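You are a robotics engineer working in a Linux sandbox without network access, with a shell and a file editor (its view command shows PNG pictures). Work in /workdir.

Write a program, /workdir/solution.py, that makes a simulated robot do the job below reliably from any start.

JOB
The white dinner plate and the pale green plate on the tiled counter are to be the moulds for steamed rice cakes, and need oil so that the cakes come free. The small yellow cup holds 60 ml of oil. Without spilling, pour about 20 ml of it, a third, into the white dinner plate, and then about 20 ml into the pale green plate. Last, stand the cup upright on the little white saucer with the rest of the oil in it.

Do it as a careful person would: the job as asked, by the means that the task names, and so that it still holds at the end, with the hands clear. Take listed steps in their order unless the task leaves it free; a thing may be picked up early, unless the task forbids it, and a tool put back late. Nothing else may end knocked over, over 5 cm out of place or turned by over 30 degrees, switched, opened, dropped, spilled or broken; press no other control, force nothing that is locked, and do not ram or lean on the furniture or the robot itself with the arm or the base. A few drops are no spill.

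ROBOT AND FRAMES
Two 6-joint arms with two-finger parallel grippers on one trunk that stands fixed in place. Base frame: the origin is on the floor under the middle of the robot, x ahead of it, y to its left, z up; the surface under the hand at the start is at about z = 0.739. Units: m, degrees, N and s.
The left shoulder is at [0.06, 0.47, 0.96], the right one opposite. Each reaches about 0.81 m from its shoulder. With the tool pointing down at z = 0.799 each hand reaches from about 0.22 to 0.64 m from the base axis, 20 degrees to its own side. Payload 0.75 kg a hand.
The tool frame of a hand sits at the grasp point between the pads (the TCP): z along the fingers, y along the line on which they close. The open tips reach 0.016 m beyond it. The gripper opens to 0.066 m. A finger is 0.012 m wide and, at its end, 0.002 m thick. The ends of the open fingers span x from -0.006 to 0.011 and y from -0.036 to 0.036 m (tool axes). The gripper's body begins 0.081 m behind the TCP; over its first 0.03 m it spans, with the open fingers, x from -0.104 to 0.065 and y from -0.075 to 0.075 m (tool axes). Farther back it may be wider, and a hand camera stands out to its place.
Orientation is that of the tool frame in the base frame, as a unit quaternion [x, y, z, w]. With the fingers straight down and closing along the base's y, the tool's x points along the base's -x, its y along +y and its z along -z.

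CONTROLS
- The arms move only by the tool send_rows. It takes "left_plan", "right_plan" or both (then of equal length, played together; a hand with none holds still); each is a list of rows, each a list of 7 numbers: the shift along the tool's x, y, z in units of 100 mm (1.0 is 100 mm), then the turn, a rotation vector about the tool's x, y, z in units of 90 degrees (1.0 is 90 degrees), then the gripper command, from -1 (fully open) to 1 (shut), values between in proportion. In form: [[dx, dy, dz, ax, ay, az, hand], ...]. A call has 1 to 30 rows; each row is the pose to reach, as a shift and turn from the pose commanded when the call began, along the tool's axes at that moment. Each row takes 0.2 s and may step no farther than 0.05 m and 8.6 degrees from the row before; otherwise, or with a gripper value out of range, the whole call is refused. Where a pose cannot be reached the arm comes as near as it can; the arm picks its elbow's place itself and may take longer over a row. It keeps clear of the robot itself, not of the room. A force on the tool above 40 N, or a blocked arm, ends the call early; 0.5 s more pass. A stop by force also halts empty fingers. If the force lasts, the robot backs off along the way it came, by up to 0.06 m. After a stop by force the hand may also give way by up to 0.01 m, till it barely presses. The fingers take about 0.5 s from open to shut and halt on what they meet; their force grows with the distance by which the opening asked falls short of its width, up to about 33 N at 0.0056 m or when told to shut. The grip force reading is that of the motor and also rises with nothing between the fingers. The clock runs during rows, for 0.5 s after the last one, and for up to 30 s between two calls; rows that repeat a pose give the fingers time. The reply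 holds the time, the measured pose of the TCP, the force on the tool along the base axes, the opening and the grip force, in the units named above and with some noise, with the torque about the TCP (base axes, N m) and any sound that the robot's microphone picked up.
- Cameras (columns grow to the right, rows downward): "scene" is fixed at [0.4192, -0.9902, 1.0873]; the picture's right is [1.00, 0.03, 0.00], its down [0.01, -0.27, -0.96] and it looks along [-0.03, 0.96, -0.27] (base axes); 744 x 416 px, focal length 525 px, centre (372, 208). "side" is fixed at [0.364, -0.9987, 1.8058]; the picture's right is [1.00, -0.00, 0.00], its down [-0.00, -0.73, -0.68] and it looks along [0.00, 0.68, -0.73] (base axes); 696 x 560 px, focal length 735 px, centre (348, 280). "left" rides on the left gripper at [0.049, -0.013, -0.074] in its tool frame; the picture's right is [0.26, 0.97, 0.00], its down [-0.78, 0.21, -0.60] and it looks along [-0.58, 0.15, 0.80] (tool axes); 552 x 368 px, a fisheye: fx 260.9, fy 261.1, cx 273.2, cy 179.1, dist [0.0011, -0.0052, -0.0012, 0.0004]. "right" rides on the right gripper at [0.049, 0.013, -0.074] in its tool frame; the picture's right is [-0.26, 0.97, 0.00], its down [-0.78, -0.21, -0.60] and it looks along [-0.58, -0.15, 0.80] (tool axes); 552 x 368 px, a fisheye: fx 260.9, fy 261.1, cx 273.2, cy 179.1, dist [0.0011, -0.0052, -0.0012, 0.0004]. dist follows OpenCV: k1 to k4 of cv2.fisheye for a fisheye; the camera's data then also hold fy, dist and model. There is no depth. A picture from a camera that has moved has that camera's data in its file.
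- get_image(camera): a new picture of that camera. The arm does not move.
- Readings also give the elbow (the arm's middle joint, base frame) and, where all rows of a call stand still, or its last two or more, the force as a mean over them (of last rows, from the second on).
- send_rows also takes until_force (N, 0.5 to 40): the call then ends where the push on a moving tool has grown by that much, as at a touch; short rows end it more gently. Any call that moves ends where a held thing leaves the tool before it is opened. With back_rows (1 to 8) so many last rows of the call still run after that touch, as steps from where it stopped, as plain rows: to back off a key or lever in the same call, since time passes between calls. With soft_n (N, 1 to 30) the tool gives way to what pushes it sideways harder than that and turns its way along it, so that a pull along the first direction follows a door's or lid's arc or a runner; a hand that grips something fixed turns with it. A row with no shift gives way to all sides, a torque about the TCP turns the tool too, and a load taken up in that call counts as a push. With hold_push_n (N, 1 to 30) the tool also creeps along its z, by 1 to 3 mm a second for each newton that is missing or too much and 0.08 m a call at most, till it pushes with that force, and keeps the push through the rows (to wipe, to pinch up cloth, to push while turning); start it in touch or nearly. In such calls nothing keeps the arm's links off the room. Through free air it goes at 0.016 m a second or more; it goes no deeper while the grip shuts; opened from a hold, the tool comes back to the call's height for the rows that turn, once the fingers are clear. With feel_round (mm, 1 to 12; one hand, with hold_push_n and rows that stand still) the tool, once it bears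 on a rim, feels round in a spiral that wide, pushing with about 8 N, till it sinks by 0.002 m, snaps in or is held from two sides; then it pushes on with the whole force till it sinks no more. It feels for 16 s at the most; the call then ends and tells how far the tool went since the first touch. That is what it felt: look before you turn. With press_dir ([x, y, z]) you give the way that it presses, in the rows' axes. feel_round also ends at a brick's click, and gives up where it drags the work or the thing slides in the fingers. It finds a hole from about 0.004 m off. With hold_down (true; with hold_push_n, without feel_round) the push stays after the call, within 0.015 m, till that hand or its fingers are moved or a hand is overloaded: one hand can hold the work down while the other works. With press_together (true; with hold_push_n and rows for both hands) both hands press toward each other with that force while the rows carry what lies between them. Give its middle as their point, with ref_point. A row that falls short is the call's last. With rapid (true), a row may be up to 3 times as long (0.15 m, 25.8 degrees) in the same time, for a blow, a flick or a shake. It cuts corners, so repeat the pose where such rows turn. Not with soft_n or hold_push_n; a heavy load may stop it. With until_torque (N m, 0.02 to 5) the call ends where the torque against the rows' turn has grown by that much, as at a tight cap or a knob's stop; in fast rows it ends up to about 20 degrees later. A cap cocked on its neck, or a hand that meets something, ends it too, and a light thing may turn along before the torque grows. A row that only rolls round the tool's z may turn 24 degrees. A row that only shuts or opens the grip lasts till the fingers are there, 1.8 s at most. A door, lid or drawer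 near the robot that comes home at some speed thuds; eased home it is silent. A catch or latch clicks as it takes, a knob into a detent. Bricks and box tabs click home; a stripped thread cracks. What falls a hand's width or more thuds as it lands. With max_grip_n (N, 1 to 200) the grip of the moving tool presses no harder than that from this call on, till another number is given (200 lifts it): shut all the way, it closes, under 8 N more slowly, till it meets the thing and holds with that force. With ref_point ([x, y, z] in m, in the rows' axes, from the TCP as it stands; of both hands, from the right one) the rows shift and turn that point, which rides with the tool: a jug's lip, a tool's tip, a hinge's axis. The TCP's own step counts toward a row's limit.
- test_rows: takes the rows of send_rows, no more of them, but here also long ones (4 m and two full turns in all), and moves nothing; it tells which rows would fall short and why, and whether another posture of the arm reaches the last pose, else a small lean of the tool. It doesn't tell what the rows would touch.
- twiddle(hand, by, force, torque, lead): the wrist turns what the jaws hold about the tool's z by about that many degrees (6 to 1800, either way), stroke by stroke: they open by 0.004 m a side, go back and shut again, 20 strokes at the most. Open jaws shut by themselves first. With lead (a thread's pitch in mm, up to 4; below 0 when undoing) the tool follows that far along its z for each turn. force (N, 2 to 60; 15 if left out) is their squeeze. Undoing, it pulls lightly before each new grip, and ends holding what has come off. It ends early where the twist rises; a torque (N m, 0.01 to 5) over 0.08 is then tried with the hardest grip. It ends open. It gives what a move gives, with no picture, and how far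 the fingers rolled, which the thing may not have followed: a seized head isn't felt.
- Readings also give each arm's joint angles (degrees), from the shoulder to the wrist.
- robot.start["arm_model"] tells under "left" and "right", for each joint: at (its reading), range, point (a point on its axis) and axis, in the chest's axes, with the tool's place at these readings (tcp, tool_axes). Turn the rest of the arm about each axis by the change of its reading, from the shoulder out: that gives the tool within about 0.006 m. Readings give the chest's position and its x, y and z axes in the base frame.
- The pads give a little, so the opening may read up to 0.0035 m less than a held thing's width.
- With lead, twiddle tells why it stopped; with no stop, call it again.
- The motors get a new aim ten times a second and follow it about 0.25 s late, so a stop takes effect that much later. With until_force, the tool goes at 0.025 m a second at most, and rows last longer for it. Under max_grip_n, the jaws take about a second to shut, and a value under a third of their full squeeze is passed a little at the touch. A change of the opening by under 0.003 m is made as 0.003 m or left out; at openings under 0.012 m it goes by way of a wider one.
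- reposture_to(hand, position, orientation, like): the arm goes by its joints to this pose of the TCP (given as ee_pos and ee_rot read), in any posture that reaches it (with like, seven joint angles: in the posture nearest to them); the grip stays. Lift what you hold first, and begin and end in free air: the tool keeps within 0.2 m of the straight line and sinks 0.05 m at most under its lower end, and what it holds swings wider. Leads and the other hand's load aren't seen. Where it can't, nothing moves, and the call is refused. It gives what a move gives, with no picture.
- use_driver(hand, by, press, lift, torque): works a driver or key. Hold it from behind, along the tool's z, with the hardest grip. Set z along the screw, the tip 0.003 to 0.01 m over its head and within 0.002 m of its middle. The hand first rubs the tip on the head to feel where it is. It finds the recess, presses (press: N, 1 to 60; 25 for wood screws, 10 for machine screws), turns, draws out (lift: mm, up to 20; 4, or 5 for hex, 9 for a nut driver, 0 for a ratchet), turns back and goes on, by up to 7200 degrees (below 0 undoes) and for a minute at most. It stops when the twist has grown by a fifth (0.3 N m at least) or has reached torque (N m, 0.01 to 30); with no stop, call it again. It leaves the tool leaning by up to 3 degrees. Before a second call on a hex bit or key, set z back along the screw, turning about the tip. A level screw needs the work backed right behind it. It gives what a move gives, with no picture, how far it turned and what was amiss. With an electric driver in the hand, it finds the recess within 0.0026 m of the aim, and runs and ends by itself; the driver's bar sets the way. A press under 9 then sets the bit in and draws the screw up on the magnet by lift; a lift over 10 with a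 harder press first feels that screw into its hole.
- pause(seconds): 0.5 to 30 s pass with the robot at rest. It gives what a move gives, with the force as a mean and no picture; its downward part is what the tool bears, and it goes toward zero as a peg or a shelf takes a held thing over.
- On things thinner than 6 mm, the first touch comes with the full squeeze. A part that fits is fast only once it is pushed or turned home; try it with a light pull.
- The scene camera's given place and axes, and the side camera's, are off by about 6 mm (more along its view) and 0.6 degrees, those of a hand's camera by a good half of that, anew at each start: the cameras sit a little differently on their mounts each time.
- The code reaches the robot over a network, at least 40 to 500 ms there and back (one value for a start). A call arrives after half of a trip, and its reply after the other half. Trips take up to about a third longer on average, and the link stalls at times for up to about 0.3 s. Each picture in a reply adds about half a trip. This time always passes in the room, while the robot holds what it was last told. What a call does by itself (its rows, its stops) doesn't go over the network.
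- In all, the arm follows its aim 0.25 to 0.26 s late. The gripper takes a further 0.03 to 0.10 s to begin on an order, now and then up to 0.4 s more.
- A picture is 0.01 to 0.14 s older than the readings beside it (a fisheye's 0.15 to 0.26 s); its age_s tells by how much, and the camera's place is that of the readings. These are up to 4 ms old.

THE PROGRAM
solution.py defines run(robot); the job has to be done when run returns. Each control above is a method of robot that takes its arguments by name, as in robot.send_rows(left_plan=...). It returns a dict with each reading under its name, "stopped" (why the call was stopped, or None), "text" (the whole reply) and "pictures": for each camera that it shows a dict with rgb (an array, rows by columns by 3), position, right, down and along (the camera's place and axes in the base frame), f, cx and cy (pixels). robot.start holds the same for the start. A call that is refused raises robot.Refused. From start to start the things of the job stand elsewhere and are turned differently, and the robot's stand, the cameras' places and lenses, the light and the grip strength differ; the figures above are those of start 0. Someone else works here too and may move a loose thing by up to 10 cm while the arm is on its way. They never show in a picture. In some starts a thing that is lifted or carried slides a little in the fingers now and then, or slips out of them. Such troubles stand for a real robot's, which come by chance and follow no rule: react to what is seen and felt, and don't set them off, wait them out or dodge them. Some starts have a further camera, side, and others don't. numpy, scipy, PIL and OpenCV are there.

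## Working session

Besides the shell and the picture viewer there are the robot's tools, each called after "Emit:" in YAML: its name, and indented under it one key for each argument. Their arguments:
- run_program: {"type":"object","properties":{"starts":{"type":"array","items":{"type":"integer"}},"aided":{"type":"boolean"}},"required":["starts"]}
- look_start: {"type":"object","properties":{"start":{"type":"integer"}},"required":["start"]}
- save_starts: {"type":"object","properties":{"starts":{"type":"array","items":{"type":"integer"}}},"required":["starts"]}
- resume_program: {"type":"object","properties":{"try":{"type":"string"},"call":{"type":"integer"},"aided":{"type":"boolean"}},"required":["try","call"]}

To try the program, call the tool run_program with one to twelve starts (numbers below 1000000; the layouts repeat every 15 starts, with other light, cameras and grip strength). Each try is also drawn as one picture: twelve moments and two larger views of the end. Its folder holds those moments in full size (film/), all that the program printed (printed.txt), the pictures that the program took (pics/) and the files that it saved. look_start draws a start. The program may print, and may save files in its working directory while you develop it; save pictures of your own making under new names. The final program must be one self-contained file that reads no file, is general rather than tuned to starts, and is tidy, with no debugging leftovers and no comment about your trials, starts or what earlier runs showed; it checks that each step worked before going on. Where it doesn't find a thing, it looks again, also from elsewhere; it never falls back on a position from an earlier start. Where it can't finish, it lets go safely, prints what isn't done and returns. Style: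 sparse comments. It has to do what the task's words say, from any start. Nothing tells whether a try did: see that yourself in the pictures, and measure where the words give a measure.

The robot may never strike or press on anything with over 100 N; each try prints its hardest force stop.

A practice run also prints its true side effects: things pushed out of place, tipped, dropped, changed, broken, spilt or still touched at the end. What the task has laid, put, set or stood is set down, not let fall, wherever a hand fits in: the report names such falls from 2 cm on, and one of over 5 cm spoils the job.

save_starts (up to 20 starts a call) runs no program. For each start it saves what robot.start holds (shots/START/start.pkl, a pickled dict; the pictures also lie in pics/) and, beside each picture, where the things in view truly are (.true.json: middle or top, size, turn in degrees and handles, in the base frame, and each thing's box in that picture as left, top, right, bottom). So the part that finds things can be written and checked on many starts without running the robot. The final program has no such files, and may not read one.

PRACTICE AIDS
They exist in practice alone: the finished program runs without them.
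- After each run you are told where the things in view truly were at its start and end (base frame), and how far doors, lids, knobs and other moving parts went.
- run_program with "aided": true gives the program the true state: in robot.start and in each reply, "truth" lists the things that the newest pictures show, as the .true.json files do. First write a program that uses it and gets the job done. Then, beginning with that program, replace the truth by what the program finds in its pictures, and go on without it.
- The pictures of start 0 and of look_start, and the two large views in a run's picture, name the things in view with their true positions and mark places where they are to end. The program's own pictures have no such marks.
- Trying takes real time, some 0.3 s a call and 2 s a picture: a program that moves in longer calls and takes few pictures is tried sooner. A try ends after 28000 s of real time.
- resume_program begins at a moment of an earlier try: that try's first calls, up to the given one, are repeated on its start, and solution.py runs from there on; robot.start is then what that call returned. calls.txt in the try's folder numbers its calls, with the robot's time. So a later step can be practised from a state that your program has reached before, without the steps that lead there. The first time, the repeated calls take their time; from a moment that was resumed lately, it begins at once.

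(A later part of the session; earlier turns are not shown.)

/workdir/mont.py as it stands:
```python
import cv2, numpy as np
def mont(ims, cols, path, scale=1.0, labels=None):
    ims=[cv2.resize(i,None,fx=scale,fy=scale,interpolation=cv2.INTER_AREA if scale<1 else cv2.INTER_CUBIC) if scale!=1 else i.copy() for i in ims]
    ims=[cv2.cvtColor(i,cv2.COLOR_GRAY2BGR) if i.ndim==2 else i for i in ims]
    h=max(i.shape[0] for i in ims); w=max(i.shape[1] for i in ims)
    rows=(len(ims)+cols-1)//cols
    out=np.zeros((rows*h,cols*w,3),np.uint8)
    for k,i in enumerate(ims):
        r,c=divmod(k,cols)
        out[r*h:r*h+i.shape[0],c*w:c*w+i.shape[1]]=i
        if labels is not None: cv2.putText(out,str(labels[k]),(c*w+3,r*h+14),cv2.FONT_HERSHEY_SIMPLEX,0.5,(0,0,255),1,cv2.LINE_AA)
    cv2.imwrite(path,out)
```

View /workdir/v/all_scene.png

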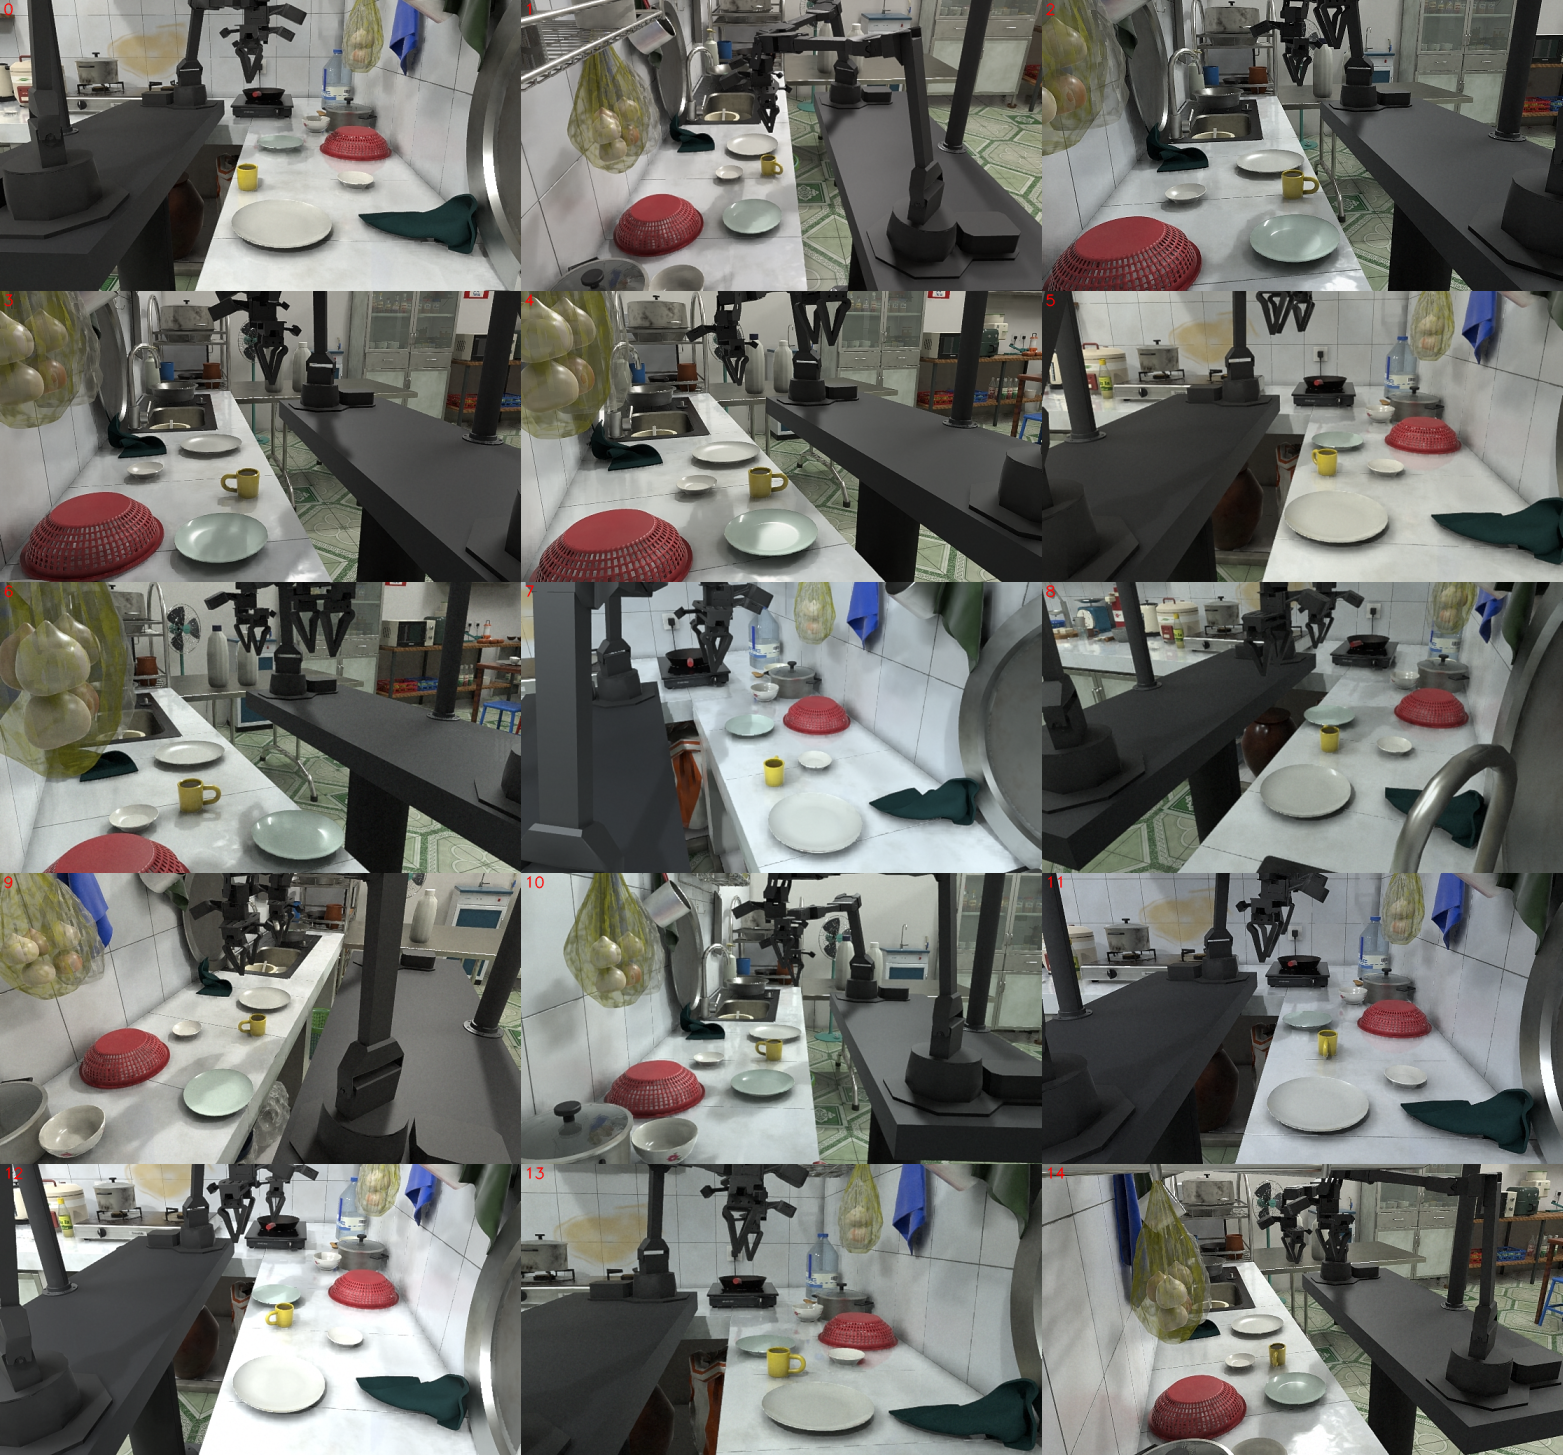

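View /workdir/v/all_right.png

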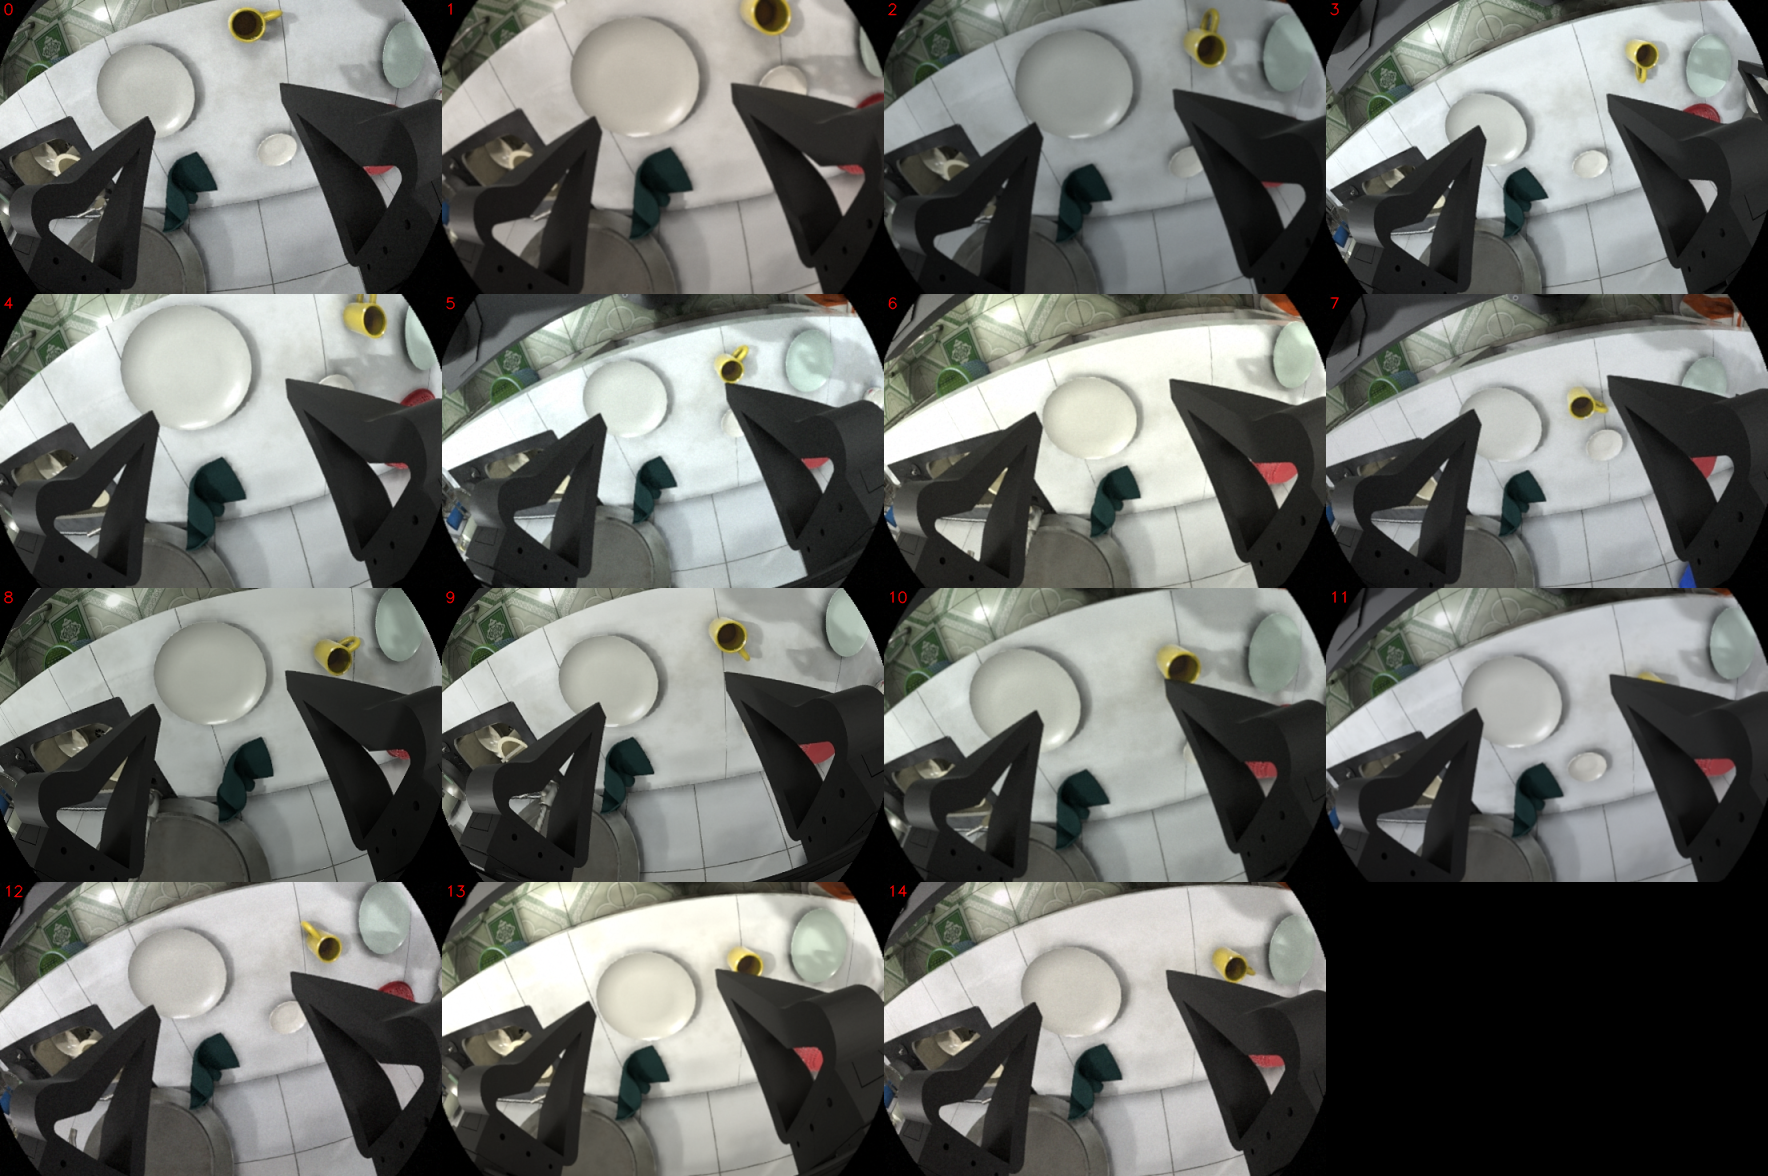

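```bash
cd /workdir; python3 - <<'E'
from mont import *
import json
ims=[];lab=[]
for i in range(15):
  for c in ('scene','right','left','side'):
    t=[t for t in json.load(open(f'shots/{i}/pics/000_{c}.true.json'))['things'] if t['name']=='small cup']
    im=cv2.imread(f'shots/{i}/pics/000_{c}.png')
    if not t or 'box' not in t[0]: continue
    b=t[0]['box']; cx,cy=(b[0]+b[2])//2,(b[1]+b[3])//2
    p=cv2.copyMakeBorder(im,60,60,60,60,0)
    cr=p[cy+60-40:cy+60+40,cx+60-45:cx+60+45]
    if cr.shape[:2]!=(80,90): continue
    ims.append(cr); lab.append(f'{i}{c}')
mont(ims[:30],6,'v/cups.png',3,lab)
E
```

```text
(no output)
```

View /workdir/v/cups.png

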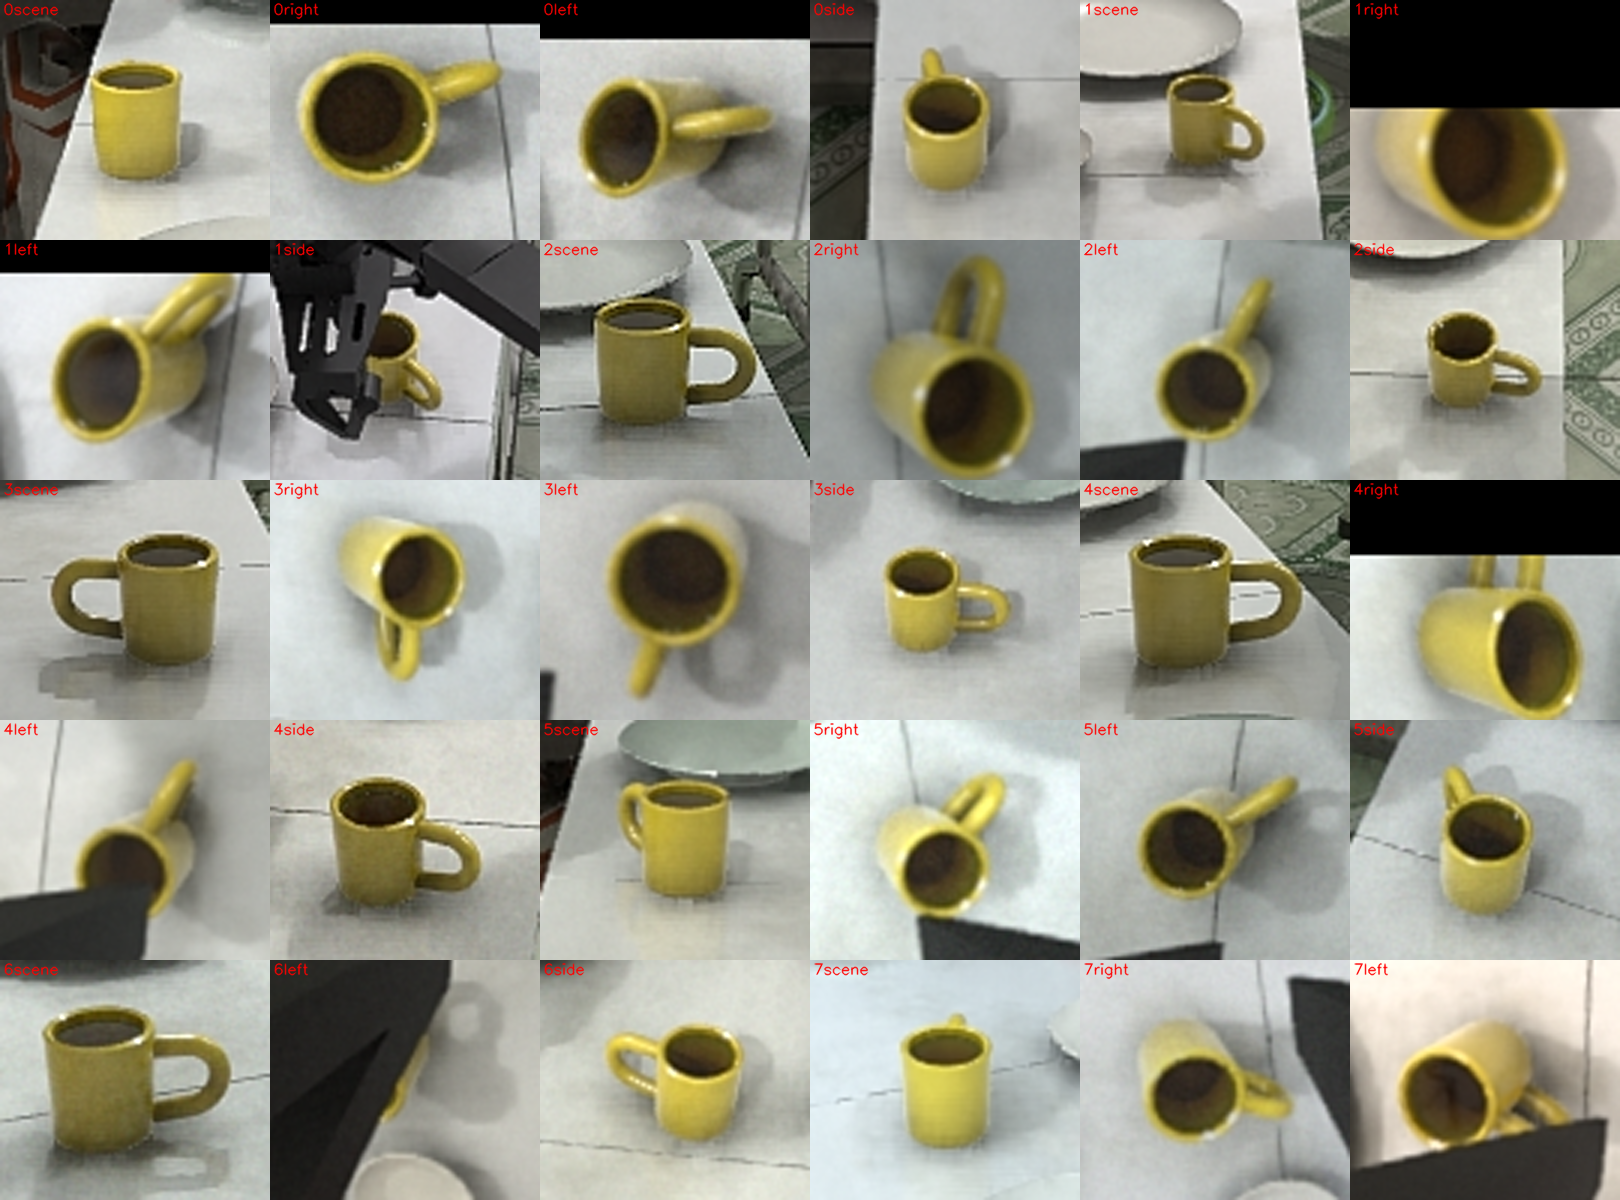

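```bash
cd /workdir; cat > truth.py <<'E'
import json, pickle, numpy as np
def things(i):
    th={}
    for c in ('scene','right','left','side'):
        try:
            for t in json.load(open(f'shots/{i}/pics/000_{c}.true.json'))['things']: th[t['name']]=t
        except FileNotFoundError: pass
    return th
def start(i): return pickle.load(open(f'shots/{i}/start.pkl','rb'))
E
python3 - <<'E'
from truth import *
S={'L':np.array([0.06,0.47]),'R':np.array([0.06,-0.47])}
for i in range(15):
    th=things(i)
    print(i,' '.join(f"{n[:6]} L{np.linalg.norm(th[n]['centre'][:2]-S['L']):.2f} R{np.linalg.norm(th[n]['centre'][:2]-S['R']):.2f} |" for n in ('small cup','dinner plate','cake plate','dipping saucer')), th['small cup']['yaw'])
E
cat > solution.py <<'E'
import numpy as np, time, pickle, os
from scipy.spatial.transform import Rotation as Rot

def show(r, tag):
    print('-----', tag, {k:(v if k not in ('pictures','arm_model','text') else (list(v) if k!='text' else '')) for k,v in r.items()})
    print(r['text'])

def run(robot):
    print(os.getcwd(), [a for a in dir(robot) if not a.startswith('__')])
    show(robot.start,'start')
    t=time.time()
    r=robot.send_rows(right_plan=[[0,0,0.1*k/5,0,0,0,-1] for k in range(1,6)])
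    show(r,'rows'); print(time.time()-t); t=time.time()
    r=robot.get_image(camera='right')
    show(r,'img'); print(time.time()-t); t=time.time()
    r=robot.pause(seconds=1)
    show(r,'pause'); print(time.time()-t); t=time.time()
    r=robot.test_rows(right_plan=[[-5,0,0,0,0,0,-1]])
    show(r,'test'); print(time.time()-t); t=time.time()
    r=robot.send_rows(right_plan=[[0,0,-0.1*k/5,0,0,0,-1] for k in range(1,6)])
    show(r,'rows'); print(time.time()-t); t=time.time()
E
```

```text
0 small  L0.67 R0.43 | dinner L0.90 R0.38 | cake p L0.45 R0.77 | dippin L0.81 R0.65 | 101.0
1 small  L0.57 R0.55 | dinner L0.79 R0.46 | cake p L0.43 R0.80 | dippin L0.65 R0.65 | 139.0
2 small  L0.49 R0.62 | dinner L0.70 R0.48 | cake p L0.38 R0.82 | dippin L0.69 R0.76 | 161.0
3 small  L0.57 R0.59 | dinner L0.90 R0.41 | cake p L0.47 R0.79 | dippin L0.83 R0.65 | -11.0
4 small  L0.50 R0.63 | dinner L0.76 R0.44 | cake p L0.41 R0.82 | dippin L0.65 R0.66 | 162.0
5 small  L0.51 R0.62 | dinner L0.73 R0.45 | cake p L0.39 R0.82 | dippin L0.61 R0.71 | 130.0
6 small  L0.60 R0.74 | dinner L0.80 R0.50 | cake p L0.39 R0.83 | dippin L0.70 R0.85 | 161.0
7 small  L0.61 R0.57 | dinner L0.79 R0.45 | cake p L0.42 R0.84 | dippin L0.67 R0.67 | 64.0
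8 small  L0.62 R0.55 | dinner L0.83 R0.41 | cake p L0.46 R0.67 | dippin L0.71 R0.69 | 118.0
9 small  L0.52 R0.64 | dinner L0.73 R0.49 | cake p L0.33 R0.89 | dippin L0.62 R0.80 | 34.0
10 small  L0.56 R0.62 | dinner L0.76 R0.44 | cake p L0.41 R0.81 | dippin L0.65 R0.77 | -17.0
11 small  L0.62 R0.59 | dinner L0.82 R0.42 | cake p L0.41 R0.77 | dippin L0.83 R0.64 | -98.0
12 small  L0.56 R0.60 | dinner L0.80 R0.42 | cake p L0.41 R0.75 | dippin L0.72 R0.67 | -143.0
13 small  L0.60 R0.59 | dinner L0.77 R0.49 | cake p L0.44 R0.74 | dippin L0.65 R0.76 | -25.0
14 small  L0.54 R0.67 | dinner L0.80 R0.45 | cake p L0.42 R0.81 | dippin L0.64 R0.71 | 70.0
```

Emit:
run_program:
  starts: [0]
  aided: true

```text
start 0: the program ran to its end; ended at 5 s after 5 calls; force stops 0; side effects: none; picture: runs/002_start0/film.png
truly, at the start (base frame, m): small cup middle [0.337, -0.14, 0.767], turned 101.0 degrees; dinner plate middle [0.422, -0.357, 0.749], turned 127.0 degrees; cake plate middle [0.422, 0.204, 0.75], turned -81.0 degrees; dipping saucer middle [0.608, -0.127, 0.75], turned -36.0 degrees; plastic colander middle [0.666, 0.17, 0.774], turned -90.0 degrees; bag of garlic middle [0.689, 0.272, 1.16], turned -90.0 degrees; steel dipper middle [0.752, -0.188, 1.262], turned 0.0 degrees; hand towel middle [0.762, -0.281, 1.187], its own corners [[0.739, -0.235, 1.139], [0.756, -0.346, 1.051], [0.766, -0.278, 1.367], [0.781, -0.236, 1.13]], 19% lying open
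truly, at the end (base frame, m): small cup middle [0.337, -0.14, 0.767], turned 101.0 degrees; dinner plate middle [0.422, -0.357, 0.749], turned 127.0 degrees; cake plate middle [0.422, 0.204, 0.75], turned -81.0 degrees; dipping saucer middle [0.608, -0.127, 0.75], turned -36.0 degrees; plastic colander middle [0.666, 0.17, 0.774], turned -90.0 degrees; bag of garlic middle [0.689, 0.272, 1.16], turned -90.0 degrees; steel dipper middle [0.752, -0.188, 1.262], turned 0.0 degrees; hand towel middle [0.762, -0.281, 1.187], its own corners [[0.739, -0.235, 1.139], [0.756, -0.346, 1.051], [0.766, -0.278, 1.367], [0.781, -0.236, 1.13]], 19% lying open
t_grip_width': 0.066, 'right_grasp_force': 0.0, 'right_joint angles': [40.4, 6.9, 0.0, 89.0, -0.1, 85.0, 40.3], 'right_elbow': [0.133, -0.4079, 1.2511], "right joints allow a turn about the tool's z of": [130.0, -210.0], 'chest position': [0.0001, 0.0, 0.9599], 'chest axes': [[1.0, 0.0, 0.0], [0.0, 1.0, 0.0], [0.0, 0.0, 1.0]], 'truth': [{'name': 'small cup', 'centre': [0.337, -0.14, 0.767], 'size': [0.089, 0.051, 0.055], 'yaw': 101.0, 'tilt': 0, 'foot_top_z': [0.739, 0.794], 'handles': [[0.33, -0.103, 0.77]]}, {'name': 'dinner plate', 'centre': [0.422, -0.357, 0.749], 'size': [0.192, 0.192, 0.021], 'yaw': 127.0, 'tilt': 0, 'foot_top_z': [0.739, 0.76]}, {'name': 'cake plate', 'centre': [0.422, 0.204, 0.75], 'size': [0.16, 0.16, 0.023], 'yaw': -81.0, 'tilt': 0, 'foot_top_z': [0.739, 0.762]}, {'name': 'dipping saucer', 'centre': [0.608, -0.127, 0.75], 'size': [0.09, 0.09, 0.022], 'yaw': -36.0, 'tilt': 0, 'foot_top_z': [0.739, 0.761]}, {'name': 'plastic colander', 'centre': [0.666, 0.17, 0.774], 'size': [0.216, 0.216, 0.069], 'yaw': -90.0, 'tilt': 180, 'foot_top_z': [0.739, 0.809]}, {'name': 'bag of garlic', 'centre': [0.689, 0.272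, 1.16], 'size': [0.198, 0.127, 0.353], 'yaw': -90.0, 'tilt': 0, 'foot_top_z': [0.983, 1.338]}, {'name': 'steel dipper', 'centre': [0.752, -0.188, 1.262], 'size': [0.256, 0.099, 0.139], 'yaw': 0.0, 'tilt': 56, 'foot_top_z': [1.117, 1.406]}, {'name': 'hand towel', 'centre': [0.762, -0.281, 1.187], 'corners': [[0.758, -0.344, 1.079], [0.775, -0.23, 1.128], [0.723, -0.246, 1.14], [0.748, -0.352, 1.066]], 'top_z': 1.367, 'own_corners': [[0.739, -0.235, 1.139], [0.756, -0.346, 1.051], [0.766, -0.278, 1.367], [0.781, -0.236, 1.13]], 'lies_open': 0.19}], 'pictures': []}
t: 4.8
left_ee_pos: [0.3433, 0.0837, 0.9933]
left_ee_rot: [0.001, 1.0, 0.005, -0.003]
left_ft_force: [-3.6, 5.4, -2.8]
left_ft_torque: [-0.2, -0.28, -0.02]
left_grip_width: 0.066
left_grasp_force: 0.0
left_joint angles: [53.7, 25.3, 0.0, 67.2, 0.0, 88.3, 53.6]
left_elbow: [0.168, 0.3229, 1.2059]
right_ee_pos: [0.3574, -0.2172, 1.0198]
right_ee_rot: [-0.001, 1.0, -0.006, -0.005]
right_ft_force: [-8.3, -7.5, -7.8]
right_ft_torque: [0.16, -0.32, 0.01]
right_grip_width: 0.066
right_grasp_force: 0.0
right_joint angles: [40.4, 6.9, 0.0, 89.0, -0.1, 85.0, 40.3]
right_elbow: [0.133, -0.4079, 1.2511]
right joints allow a turn about the tool's z of: [130.0, -210.0]
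chest position: [0.0001, 0.0, 0.9599]
chest axes: [[1.0, 0.0, 0.0], [0.0, 1.0, 0.0], [0.0, 0.0, 1.0]]
2.7952704429626465
```

```bash
cd /workdir; ls -R runs | head -40; cat runs/002_start0/calls.txt; cut -c1-420 runs/002_start0/printed.txt | grep -v "^left\|^chest"
```

```text
runs:
002_start0

runs/002_start0:
calls.txt
film
film.png
pics
printed.txt
solution.py

runs/002_start0/film:
00_0s.png
01_0s.png
02_0s.png
03_0s.png
04_0s.png
05_0s.png
06_5s.png
07_5s.png
08_5s.png
09_5s.png
10_5s.png
11_5s.png

runs/002_start0/pics:
000_left.json
000_left.png
000_right.json
000_right.png
000_scene.json
000_scene.png
000_side.json
000_side.png
002_right.json
002_right.png
1 1.6 s send_rows
2 1.6 s get_image
3 3.2 s pause
4 3.2 s test_rows
5 4.8 s send_rows
/workdir/runs/002_start0 ['Refused', '_answer', '_n', 'start']
----- start {'stopped': None, 'text': '', 't': 0.0, 'left_ee_pos': [0.3434, 0.0837, 0.9929], 'left_ee_rot': [0.001, 1.0, 0.005, -0.003], 'left_ft_force': [-0.4, -0.1, 0.2], 'left_ft_torque': [-0.02, 0.01, -0.01], 'left_grip_width': 0.066, 'left_grasp_force': 0.0, 'left_joint angles': [53.7, 25.2, 0.0, 67.3, 0.0, 88.1, 53.6], 'left_elbow': [0.168, 0.3229, 1.2059], 'right_ee_pos': [0.3583, -0.2164, 1.022], 'right_ee_ro
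t: 0.0
right_ee_pos: [0.3583, -0.2164, 1.022]
right_ee_rot: [0.0, 1.0, -0.004, -0.004]
right_ft_force: [-0.8, -0.9, -0.1]
right_ft_torque: [-0.01, -0.03, -0.01]
right_grip_width: 0.066
right_grasp_force: 0.0
right_joint angles: [40.4, 6.9, 0.0, 88.6, 0.0, 85.2, 40.3]
right_elbow: [0.1321, -0.4079, 1.251]
----- rows {'stopped': None, 'text': '', 't': 1.6, 'left_ee_pos': [0.3433, 0.0838, 0.9931], 'left_ee_rot': [0.001, 1.0, 0.005, -0.003], 'left_ft_force': [-5.4, 7.1, -3.8], 'left_ft_torque': [-0.31, -0.34, -0.01], 'left_grip_width': 0.066, 'left_grasp_force': 0.2, 'left_joint angles': [53.7, 25.2, 0.0, 67.3, 0.0, 88.2, 53.6], 'left_elbow': [0.168, 0.3229, 1.2059], 'right_ee_pos': [0.3588, -0.2163, 1.0152], 'right_ee_r
t: 1.6
right_ee_pos: [0.3588, -0.2163, 1.0152]
right_ee_rot: [-0.001, 1.0, -0.003, -0.002]
right_ft_force: [5.2, 4.5, 6.2]
right_ft_torque: [-0.17, 0.35, 0.01]
right_grip_width: 0.066
right_grasp_force: 0.0
right_joint angles: [40.4, 6.9, 0.0, 89.9, -0.1, 83.6, 40.3]
right_elbow: [0.133, -0.4079, 1.2511]
right joints allow a turn about the tool's z of: [130.0, -210.0]
3.911926507949829
----- img {'stopped': None, 'text': '', 'taken': '', 'truth': [{'name': 'small cup', 'centre': [0.337, -0.14, 0.767], 'size': [0.089, 0.051, 0.055], 'yaw': 101.0, 'tilt': 0, 'foot_top_z': [0.739, 0.794], 'handles': [[0.33, -0.103, 0.77]]}, {'name': 'dinner plate', 'centre': [0.422, -0.357, 0.749], 'size': [0.192, 0.192, 0.021], 'yaw': 127.0, 'tilt': 0, 'foot_top_z': [0.739, 0.76]}, {'name': 'cake plate', 'centre': [0
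taken
1.696918249130249
----- pause {'stopped': None, 'text': '', 't': 3.2, 'left_ee_pos': [0.3433, 0.0838, 0.9932], 'left_ee_rot': [0.001, 1.0, 0.005, -0.003], 'left_ft_force': [-3.9, 5.3, -3.6], 'left_mean force': [-4.89, 6.63, -3.63], 'left_ft_torque': [-0.23, -0.28, 0.0], 'left_grip_width': 0.066, 'left_grasp_force': 0.2, 'left_joint angles': [53.7, 25.3, 0.0, 67.2, 0.0, 88.3, 53.6], 'left_elbow': [0.168, 0.3229, 1.2059], 'right_ee_pos'
t: 3.2
right_ee_pos: [0.3587, -0.2164, 1.0149]
right_ee_rot: [-0.001, 1.0, -0.004, -0.002]
right_ft_force: [2.2, 1.8, 3.3]
right_mean force: [2.85, 2.65, 4.19]
right_ft_torque: [-0.12, 0.12, -0.01]
right_grip_width: 0.066
right_grasp_force: 0.0
right_joint angles: [40.4, 6.9, 0.0, 89.9, -0.1, 83.5, 40.3]
right_elbow: [0.133, -0.4079, 1.2511]
3.145447015762329
----- test {'stopped': None, 'text': '', 'right hand would fall short': 'row 1 (row 1: the arm is stretched; short by 0.312 m and 0.0 degrees; no clear posture reaches the last pose from here)', 'truth': [{'name': 'small cup', 'centre': [0.337, -0.14, 0.767], 'size': [0.089, 0.051, 0.055], 'yaw': 101.0, 'tilt': 0, 'foot_top_z': [0.739, 0.794], 'handles': [[0.33, -0.103, 0.77]]}, {'name': 'dinner plate', 'centre': [0.
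right hand would fall short: row 1 (row 1: the arm is stretched; short by 0.312 m and 0.0 degrees; no clear posture reaches the last pose from here)
0.3925797939300537
----- rows {'stopped': None, 'text': '', 't': 4.8, 'left_ee_pos': [0.3433, 0.0837, 0.9933], 'left_ee_rot': [0.001, 1.0, 0.005, -0.003], 'left_ft_force': [-3.6, 5.4, -2.8], 'left_ft_torque': [-0.2, -0.28, -0.02], 'left_grip_width': 0.066, 'left_grasp_force': 0.0, 'left_joint angles': [53.7, 25.3, 0.0, 67.2, 0.0, 88.3, 53.6], 'left_elbow': [0.168, 0.3229, 1.2059], 'right_ee_pos': [0.3574, -0.2172, 1.0198], 'right_ee_ro
t: 4.8
right_ee_pos: [0.3574, -0.2172, 1.0198]
right_ee_rot: [-0.001, 1.0, -0.006, -0.005]
right_ft_force: [-8.3, -7.5, -7.8]
right_ft_torque: [0.16, -0.32, 0.01]
right_grip_width: 0.066
right_grasp_force: 0.0
right_joint angles: [40.4, 6.9, 0.0, 89.0, -0.1, 85.0, 40.3]
right_elbow: [0.133, -0.4079, 1.2511]
right joints allow a turn about the tool's z of: [130.0, -210.0]
2.7952704429626465
```

```bash
cd /workdir; cat > base.py <<'E'
import numpy as np, time, pickle, os
from scipy.spatial.transform import Rotation as Rot
D = np.pi/180
Z = np.array([0,0,1.0])
L1, L2, L3 = 0.306, 0.300, 0.200
SH = {'left': np.array([0.06,0.47,0.96]), 'right': np.array([0.06,-0.47,0.96])}
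def rot(axis, a): return Rot.from_rotvec(np.asarray(axis,float)*a).as_matrix()
def unit(a): return np.array([np.cos(a), np.sin(a), 0.0])
def tool(az, lean=0.0):
    x = unit(az); z = -Z; y = np.cross(z, x)
    R = np.column_stack([x,y,z])
    return R @ rot([0,1,0], -lean)
def ik(side, p, R):
    d = p - L3*R[:,2] - SH[side]
    rho = np.hypot(d[0], d[1]); dist = np.hypot(rho, d[2])
    c = (L1**2 + dist**2 - L2**2)/(2*L1*dist)
    psi = np.arctan2(d[1], d[0])
    e1 = np.arctan2(d[2], rho) + np.arccos(min(c,1))
    e2 = np.arctan2(d[2]-L1*np.sin(e1), rho-L1*np.cos(e1))
    f = unit(psi)*np.cos(e2) + Z*np.sin(e2); a = unit(psi+np.pi/2); n = np.cross(a, f)
    z = R[:,2]
    b = np.cross(f, z); b /= np.linalg.norm(b)
    return np.array([dist, psi/D, e1/D, e2/D, np.arctan2(z@a, z@n)/D, np.arccos(f@z)/D, np.arctan2(np.cross(b,R[:,1])@z, b@R[:,1])/D])
class Bot:
    def __init__(s, robot):
        s.r = robot; s.last = robot.start; s.log = []
        s.cmd = {h: s.read(h) for h in ('left','right')}
        s.grip = {'left':-1.0,'right':-1.0}
        s.truth = {t['name']:t for t in robot.start.get('truth',[])}
    def read(s,h): return np.array(s.last[h+'_ee_pos']), Rot.from_quat(s.last[h+'_ee_rot']).as_matrix()
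    def note(s,r):
        for t in r.get('truth',[]): s.truth[t['name']]=t
    def play(s,h,poses,grip=None,**kw):
        if grip is not None: s.grip[h]=grip
        for i in range(0,len(poses),30):
            p0,R0 = s.cmd[h]
            rows=[[*(R0.T@(p-p0)*10), *(Rot.from_matrix(R0.T@R).as_rotvec()/(np.pi/2)), s.grip[h]] for p,R in poses[i:i+30]]
            t=time.time()
            r = s.r.send_rows(**{h+'_plan':[[float(x) for x in w] for w in rows]}, **kw)
            s.last=r; s.note(r); s.cmd[h]=poses[i:i+30][-1]
            p,R=s.read(h)
            extra={k:v for k,v in r.items() if not k.startswith(('left_','right_','chest','truth','text','pictures','right joints','left joints')) and v is not None}
            print(f"move {h} n={len(rows)} real={time.time()-t:.1f} err mm",np.round((p-s.cmd[h][0])*1e3,1),'deg',np.round(Rot.from_matrix(R@s.cmd[h][1].T).as_rotvec()/D,1),'q',r[h+'_joint angles'],'w',r[h+'_grip_width'],r[h+'_grasp_force'],'F',r[h+'_ft_force'],extra)
        return r
    def go(s,h,p,R,v=0.12,w=30*D,grip=None,about=np.zeros(3),**kw):
        p0,R0=s.cmd[h]
        rv=Rot.from_matrix(R0.T@R).as_rotvec()
        a0=p0+R0@about; a1=p+R@about
        n=int(max(2,np.ceil(1.57*max(np.linalg.norm(p-p0)/v,np.linalg.norm(rv)/w)/0.2)))
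        poses=[]
        for k in range(1,n+1):
            u=0.5-0.5*np.cos(np.pi*k/n)
            Rk=R0@Rot.from_rotvec(rv*u).as_matrix()
            poses.append((a0+(a1-a0)*u-Rk@about,Rk))
        return s.play(h,poses,grip,**kw)
    def pic(s,cam,tag=''):
        t=time.time()
        r=s.r.get_image(camera=cam); s.note(r)
        pc=r['pictures'][cam]
        s.log.append(dict(tag=tag,cam=cam,pic=pc,last={k:v for k,v in s.last.items() if k not in('pictures','truth')},truth=dict(s.truth),cmd=dict(s.cmd)))
        print('pic',len(s.log)-1,cam,tag,f'real={time.time()-t:.1f}',s.truth.get('small cup'))
        return pc
    def save(s): pickle.dump(s.log,open('log.pkl','wb'))
E
cat > exp1.py <<'E'
def run(robot):
    b=Bot(robot)
    try: body(b,robot)
    finally: b.save()
def body(b,robot):
    h='right'
    cup=b.truth['small cup']; c=np.array(cup['centre']); hy=cup['yaw']*D
    lean=12*D
    R=tool(hy+35*D,lean)
    g=np.array([c[0],c[1],0.794-0.018])
    print(ik(h,g,R))
    b.go(h,g+Z*0.15,R); b.pic(h,'above150'); b.pic('scene')
    b.go(h,g+Z*0.08,R); b.pic(h,'above80'); b.pic('side')
    b.go(h,g+Z*0.045,R); b.pic(h,'above45'); b.pic('scene'); b.pic('side')
E
cat base.py exp1.py > solution.py; python3 - <<'E'
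from base import *
from truth import *
s=start(0)
for h in ('left','right'):
    print(ik(h,np.array(s[h+'_ee_pos']),Rot.from_quat(s[h+'_ee_rot']).as_matrix()), s[h+'_joint angles'])
print(tool(np.pi,12*D))
E
```

```text
[ 5.34798879e-01 -5.37611534e+01  5.35678740e+01 -2.54271342e+00
  6.21272577e-02  8.81225663e+01 -5.36489578e+01] [53.7, 25.2, 0.0, 67.3, 0.0, 88.1, 53.6]
[ 4.72973875e-01  4.03961314e+01  7.18788224e+01 -5.51568156e+00
 -5.22176139e-02  8.51304500e+01  4.04008574e+01] [40.4, 6.9, 0.0, 88.6, 0.0, 85.2, 40.3]
[[-9.78147601e-01  1.22464680e-16  2.07911691e-01]
 [ 1.19788533e-16  1.00000000e+00 -2.54618387e-17]
 [-2.07911691e-01  0.00000000e+00 -9.78147601e-01]]
```

Emit:
run_program:
  starts: [0]
  aided: true

```text
start 0: the program ran to its end; ended at 6 s after 10 calls; force stops 0; side effects: none; picture: runs/003_start0/film.png
truly, at the start (base frame, m): small cup middle [0.337, -0.14, 0.767], turned 101.0 degrees; dinner plate middle [0.422, -0.357, 0.749], turned 127.0 degrees; cake plate middle [0.422, 0.204, 0.75], turned -81.0 degrees; dipping saucer middle [0.608, -0.127, 0.75], turned -36.0 degrees; plastic colander middle [0.666, 0.17, 0.774], turned -90.0 degrees; bag of garlic middle [0.689, 0.272, 1.16], turned -90.0 degrees; steel dipper middle [0.752, -0.188, 1.262], turned 0.0 degrees; hand towel middle [0.762, -0.281, 1.187], its own corners [[0.739, -0.235, 1.139], [0.756, -0.346, 1.051], [0.766, -0.278, 1.367], [0.781, -0.236, 1.13]], 19% lying open
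truly, at the end (base frame, m): small cup middle [0.337, -0.14, 0.767], turned 101.0 degrees; dinner plate middle [0.422, -0.357, 0.749], turned 127.0 degrees; cake plate middle [0.422, 0.204, 0.75], turned -81.0 degrees; dipping saucer middle [0.608, -0.127, 0.75], turned -36.0 degrees; plastic colander middle [0.666, 0.17, 0.774], turned -90.0 degrees; bag of garlic middle [0.689, 0.272, 1.16], turned -90.0 degrees; dish rag middle [0.692, -0.372, 0.763], its own corners [[0.717, -0.283, 0.742], [0.711, -0.419, 0.742], [0.731, -0.432, 0.844], [0.581, -0.3, 0.743]], 43% lying open
[  0.43587455  55.45307732  44.98979688 -43.0279776  -15.52353743
  50.0228646  109.77882585]
move right n=12 real=6.9 err mm [-0.3 -4.1  2.7] deg [0.  0.1 0.2] q [55.1, 18.1, 0.0, 91.8, -12.3, 72.4, 102.9] w 0.066 0.0 F [-8.3, -12.7, -1.3] {'t': 3.0}
pic 0 right above150 real=1.7 {'name': 'small cup', 'centre': [0.337, -0.14, 0.767], 'size': [0.089, 0.051, 0.055], 'yaw': 101.0, 'tilt': 0, 'foot_top_z': [0.739, 0.794], 'handles': [[0.33, -0.103, 0.77]]}
pic 1 scene  real=1.0 {'name': 'small cup', 'centre': [0.337, -0.14, 0.767], 'size': [0.089, 0.051, 0.055], 'yaw': 101.0, 'tilt': 0, 'foot_top_z': [0.739, 0.794], 'handles': [[0.33, -0.103, 0.77]]}
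move right n=5 real=4.5 err mm [2.3 1.8 6.8] deg [ 0.5 -0.6  0.1] q [55.4, 24.1, 0.0, 96.3, -13.7, 61.5, 106.1] w 0.066 0.1 F [2.0, 2.3, 5.2] {'t': 4.7}
pic 2 right above80 real=1.4 {'name': 'small cup', 'centre': [0.337, -0.14, 0.767], 'size': [0.089, 0.051, 0.055], 'yaw': 101.0, 'tilt': 0, 'foot_top_z': [0.739, 0.794], 'handles': [[0.33, -0.103, 0.77]]}
pic 3 side  real=1.5 {'name': 'small cup', 'centre': [0.337, -0.14, 0.767], 'size': [0.089, 0.051, 0.055], 'yaw': 101.0, 'tilt': 0, 'foot_top_z': [0.739, 0.794], 'handles': [[0.33, -0.103, 0.77]]}
move right n=3 real=3.1 err mm [3.4 3.2 6.1] deg [ 0.5 -0.6  0.1] q [55.4, 28.0, 0.0, 97.5, -14.5, 56.5, 107.5] w 0.066 0.1 F [1.7, 3.0, 5.5] {'t': 6.0}
pic 4 right above45 real=1.5 {'name': 'small cup', 'centre': [0.337, -0.14, 0.767], 'size': [0.089, 0.051, 0.055], 'yaw': 101.0, 'tilt': 0, 'foot_top_z': [0.739, 0.794], 'handles': [[0.33, -0.103, 0.77]]}
pic 5 scene  real=1.3 {'name': 'small cup', 'centre': [0.337, -0.14, 0.767], 'size': [0.089, 0.051, 0.055], 'yaw': 101.0, 'tilt': 0, 'foot_top_z': [0.739, 0.794], 'handles': [[0.33, -0.103, 0.77]]}
pic 6 side  real=1.3 {'name': 'small cup', 'centre': [0.337, -0.14, 0.767], 'size': [0.089, 0.051, 0.055], 'yaw': 101.0, 'tilt': 0, 'foot_top_z': [0.739, 0.794], 'handles': [[0.33, -0.103, 0.77]]}
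```

```bash
cd /workdir; cat > showlog.py <<'E'
import sys,pickle,glob
from mont import *
run=glob.glob(f'runs/{sys.argv[1]}*')[0]
log=pickle.load(open(run+'/log.pkl','rb'))
idx=eval(sys.argv[2]) if len(sys.argv)>2 and sys.argv[2] else range(len(log))
cols=int(sys.argv[3]) if len(sys.argv)>3 else 3
sc=float(sys.argv[4]) if len(sys.argv)>4 else 1
crop=eval(sys.argv[5]) if len(sys.argv)>5 else None
ims=[log[i]['pic']['rgb'][:,:,::-1] for i in idx]
if crop: ims=[im[crop[1]:crop[3],crop[0]:crop[2]] for im in ims]
mont([np.ascontiguousarray(i) for i in ims],cols,'v/m.png',sc,[f"{i} {log[i]['cam']} {log[i]['tag']}" for i in idx])
E
python3 showlog.py 003 "[0,2,4,5,6]" 3 0.8
```

```text
(no output)
```

View /workdir/v/m.png

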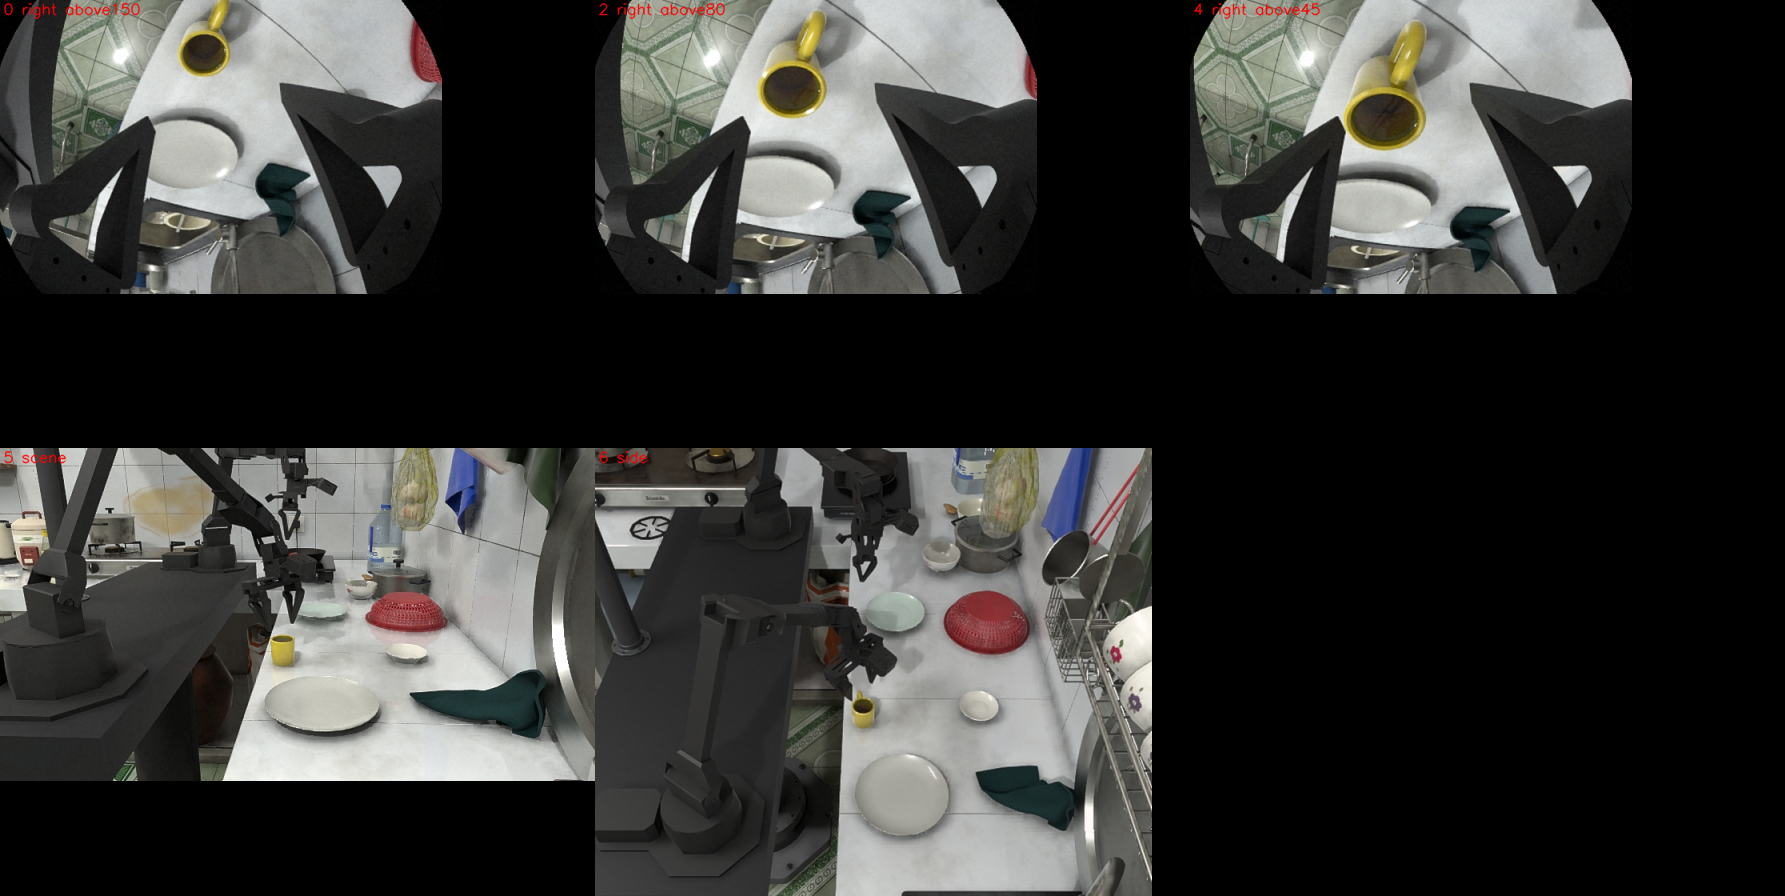

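```bash
cd /workdir; python3 showlog.py 003 "[0,2,4]" 3 3.5 "(170,0,330,200)"; cat > cam.py <<'E'
import cv2
class Cam:
    def __init__(s, pic):
        s.rgb = pic['rgb']; s.pos = np.array(pic['position'],float)
        R = np.column_stack([pic['right'],pic['down'],pic['along']])
        u,_,vt = np.linalg.svd(R); s.R = u@vt
        s.f = np.array([pic['f'], pic.get('fy',pic['f'])]); s.c = np.array([pic['cx'],pic['cy']])
        s.k = np.array(pic['dist']) if pic.get('model')=='fisheye' else None
    def project(s, P):
        q = (np.asarray(P)-s.pos)@s.R
        if s.k is None: return q[...,:2]/np.maximum(q[...,2:],1e-6)*s.f+s.c
        r = np.maximum(np.hypot(q[...,0],q[...,1]),1e-12); t = np.arctan2(r,q[...,2]); t2=t*t
        td = t*(1+t2*(s.k[0]+t2*(s.k[1]+t2*(s.k[2]+t2*s.k[3]))))
        return q[...,:2]*(td/r)[...,None]*s.f+s.c
    def rays(s, uv):
        m = (np.asarray(uv,float)-s.c)/s.f
        if s.k is None:
            d = np.concatenate([m,np.ones_like(m[...,:1])],-1); d/=np.linalg.norm(d,axis=-1,keepdims=True)
        else:
            td = np.maximum(np.linalg.norm(m,axis=-1),1e-12); t = td.copy()
            for _ in range(5):
                t2=t*t; t = td/(1+t2*(s.k[0]+t2*(s.k[1]+t2*(s.k[2]+t2*s.k[3]))))
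            d = np.concatenate([m*(np.sin(t)/td)[...,None],np.cos(t)[...,None]],-1)
        return d@s.R.T
    def on_plane(s, uv, z):
        d = s.rays(uv)
        return s.pos+d*((z-s.pos[2])/d[...,2])[...,None]
E
```

```text
(no output)
```

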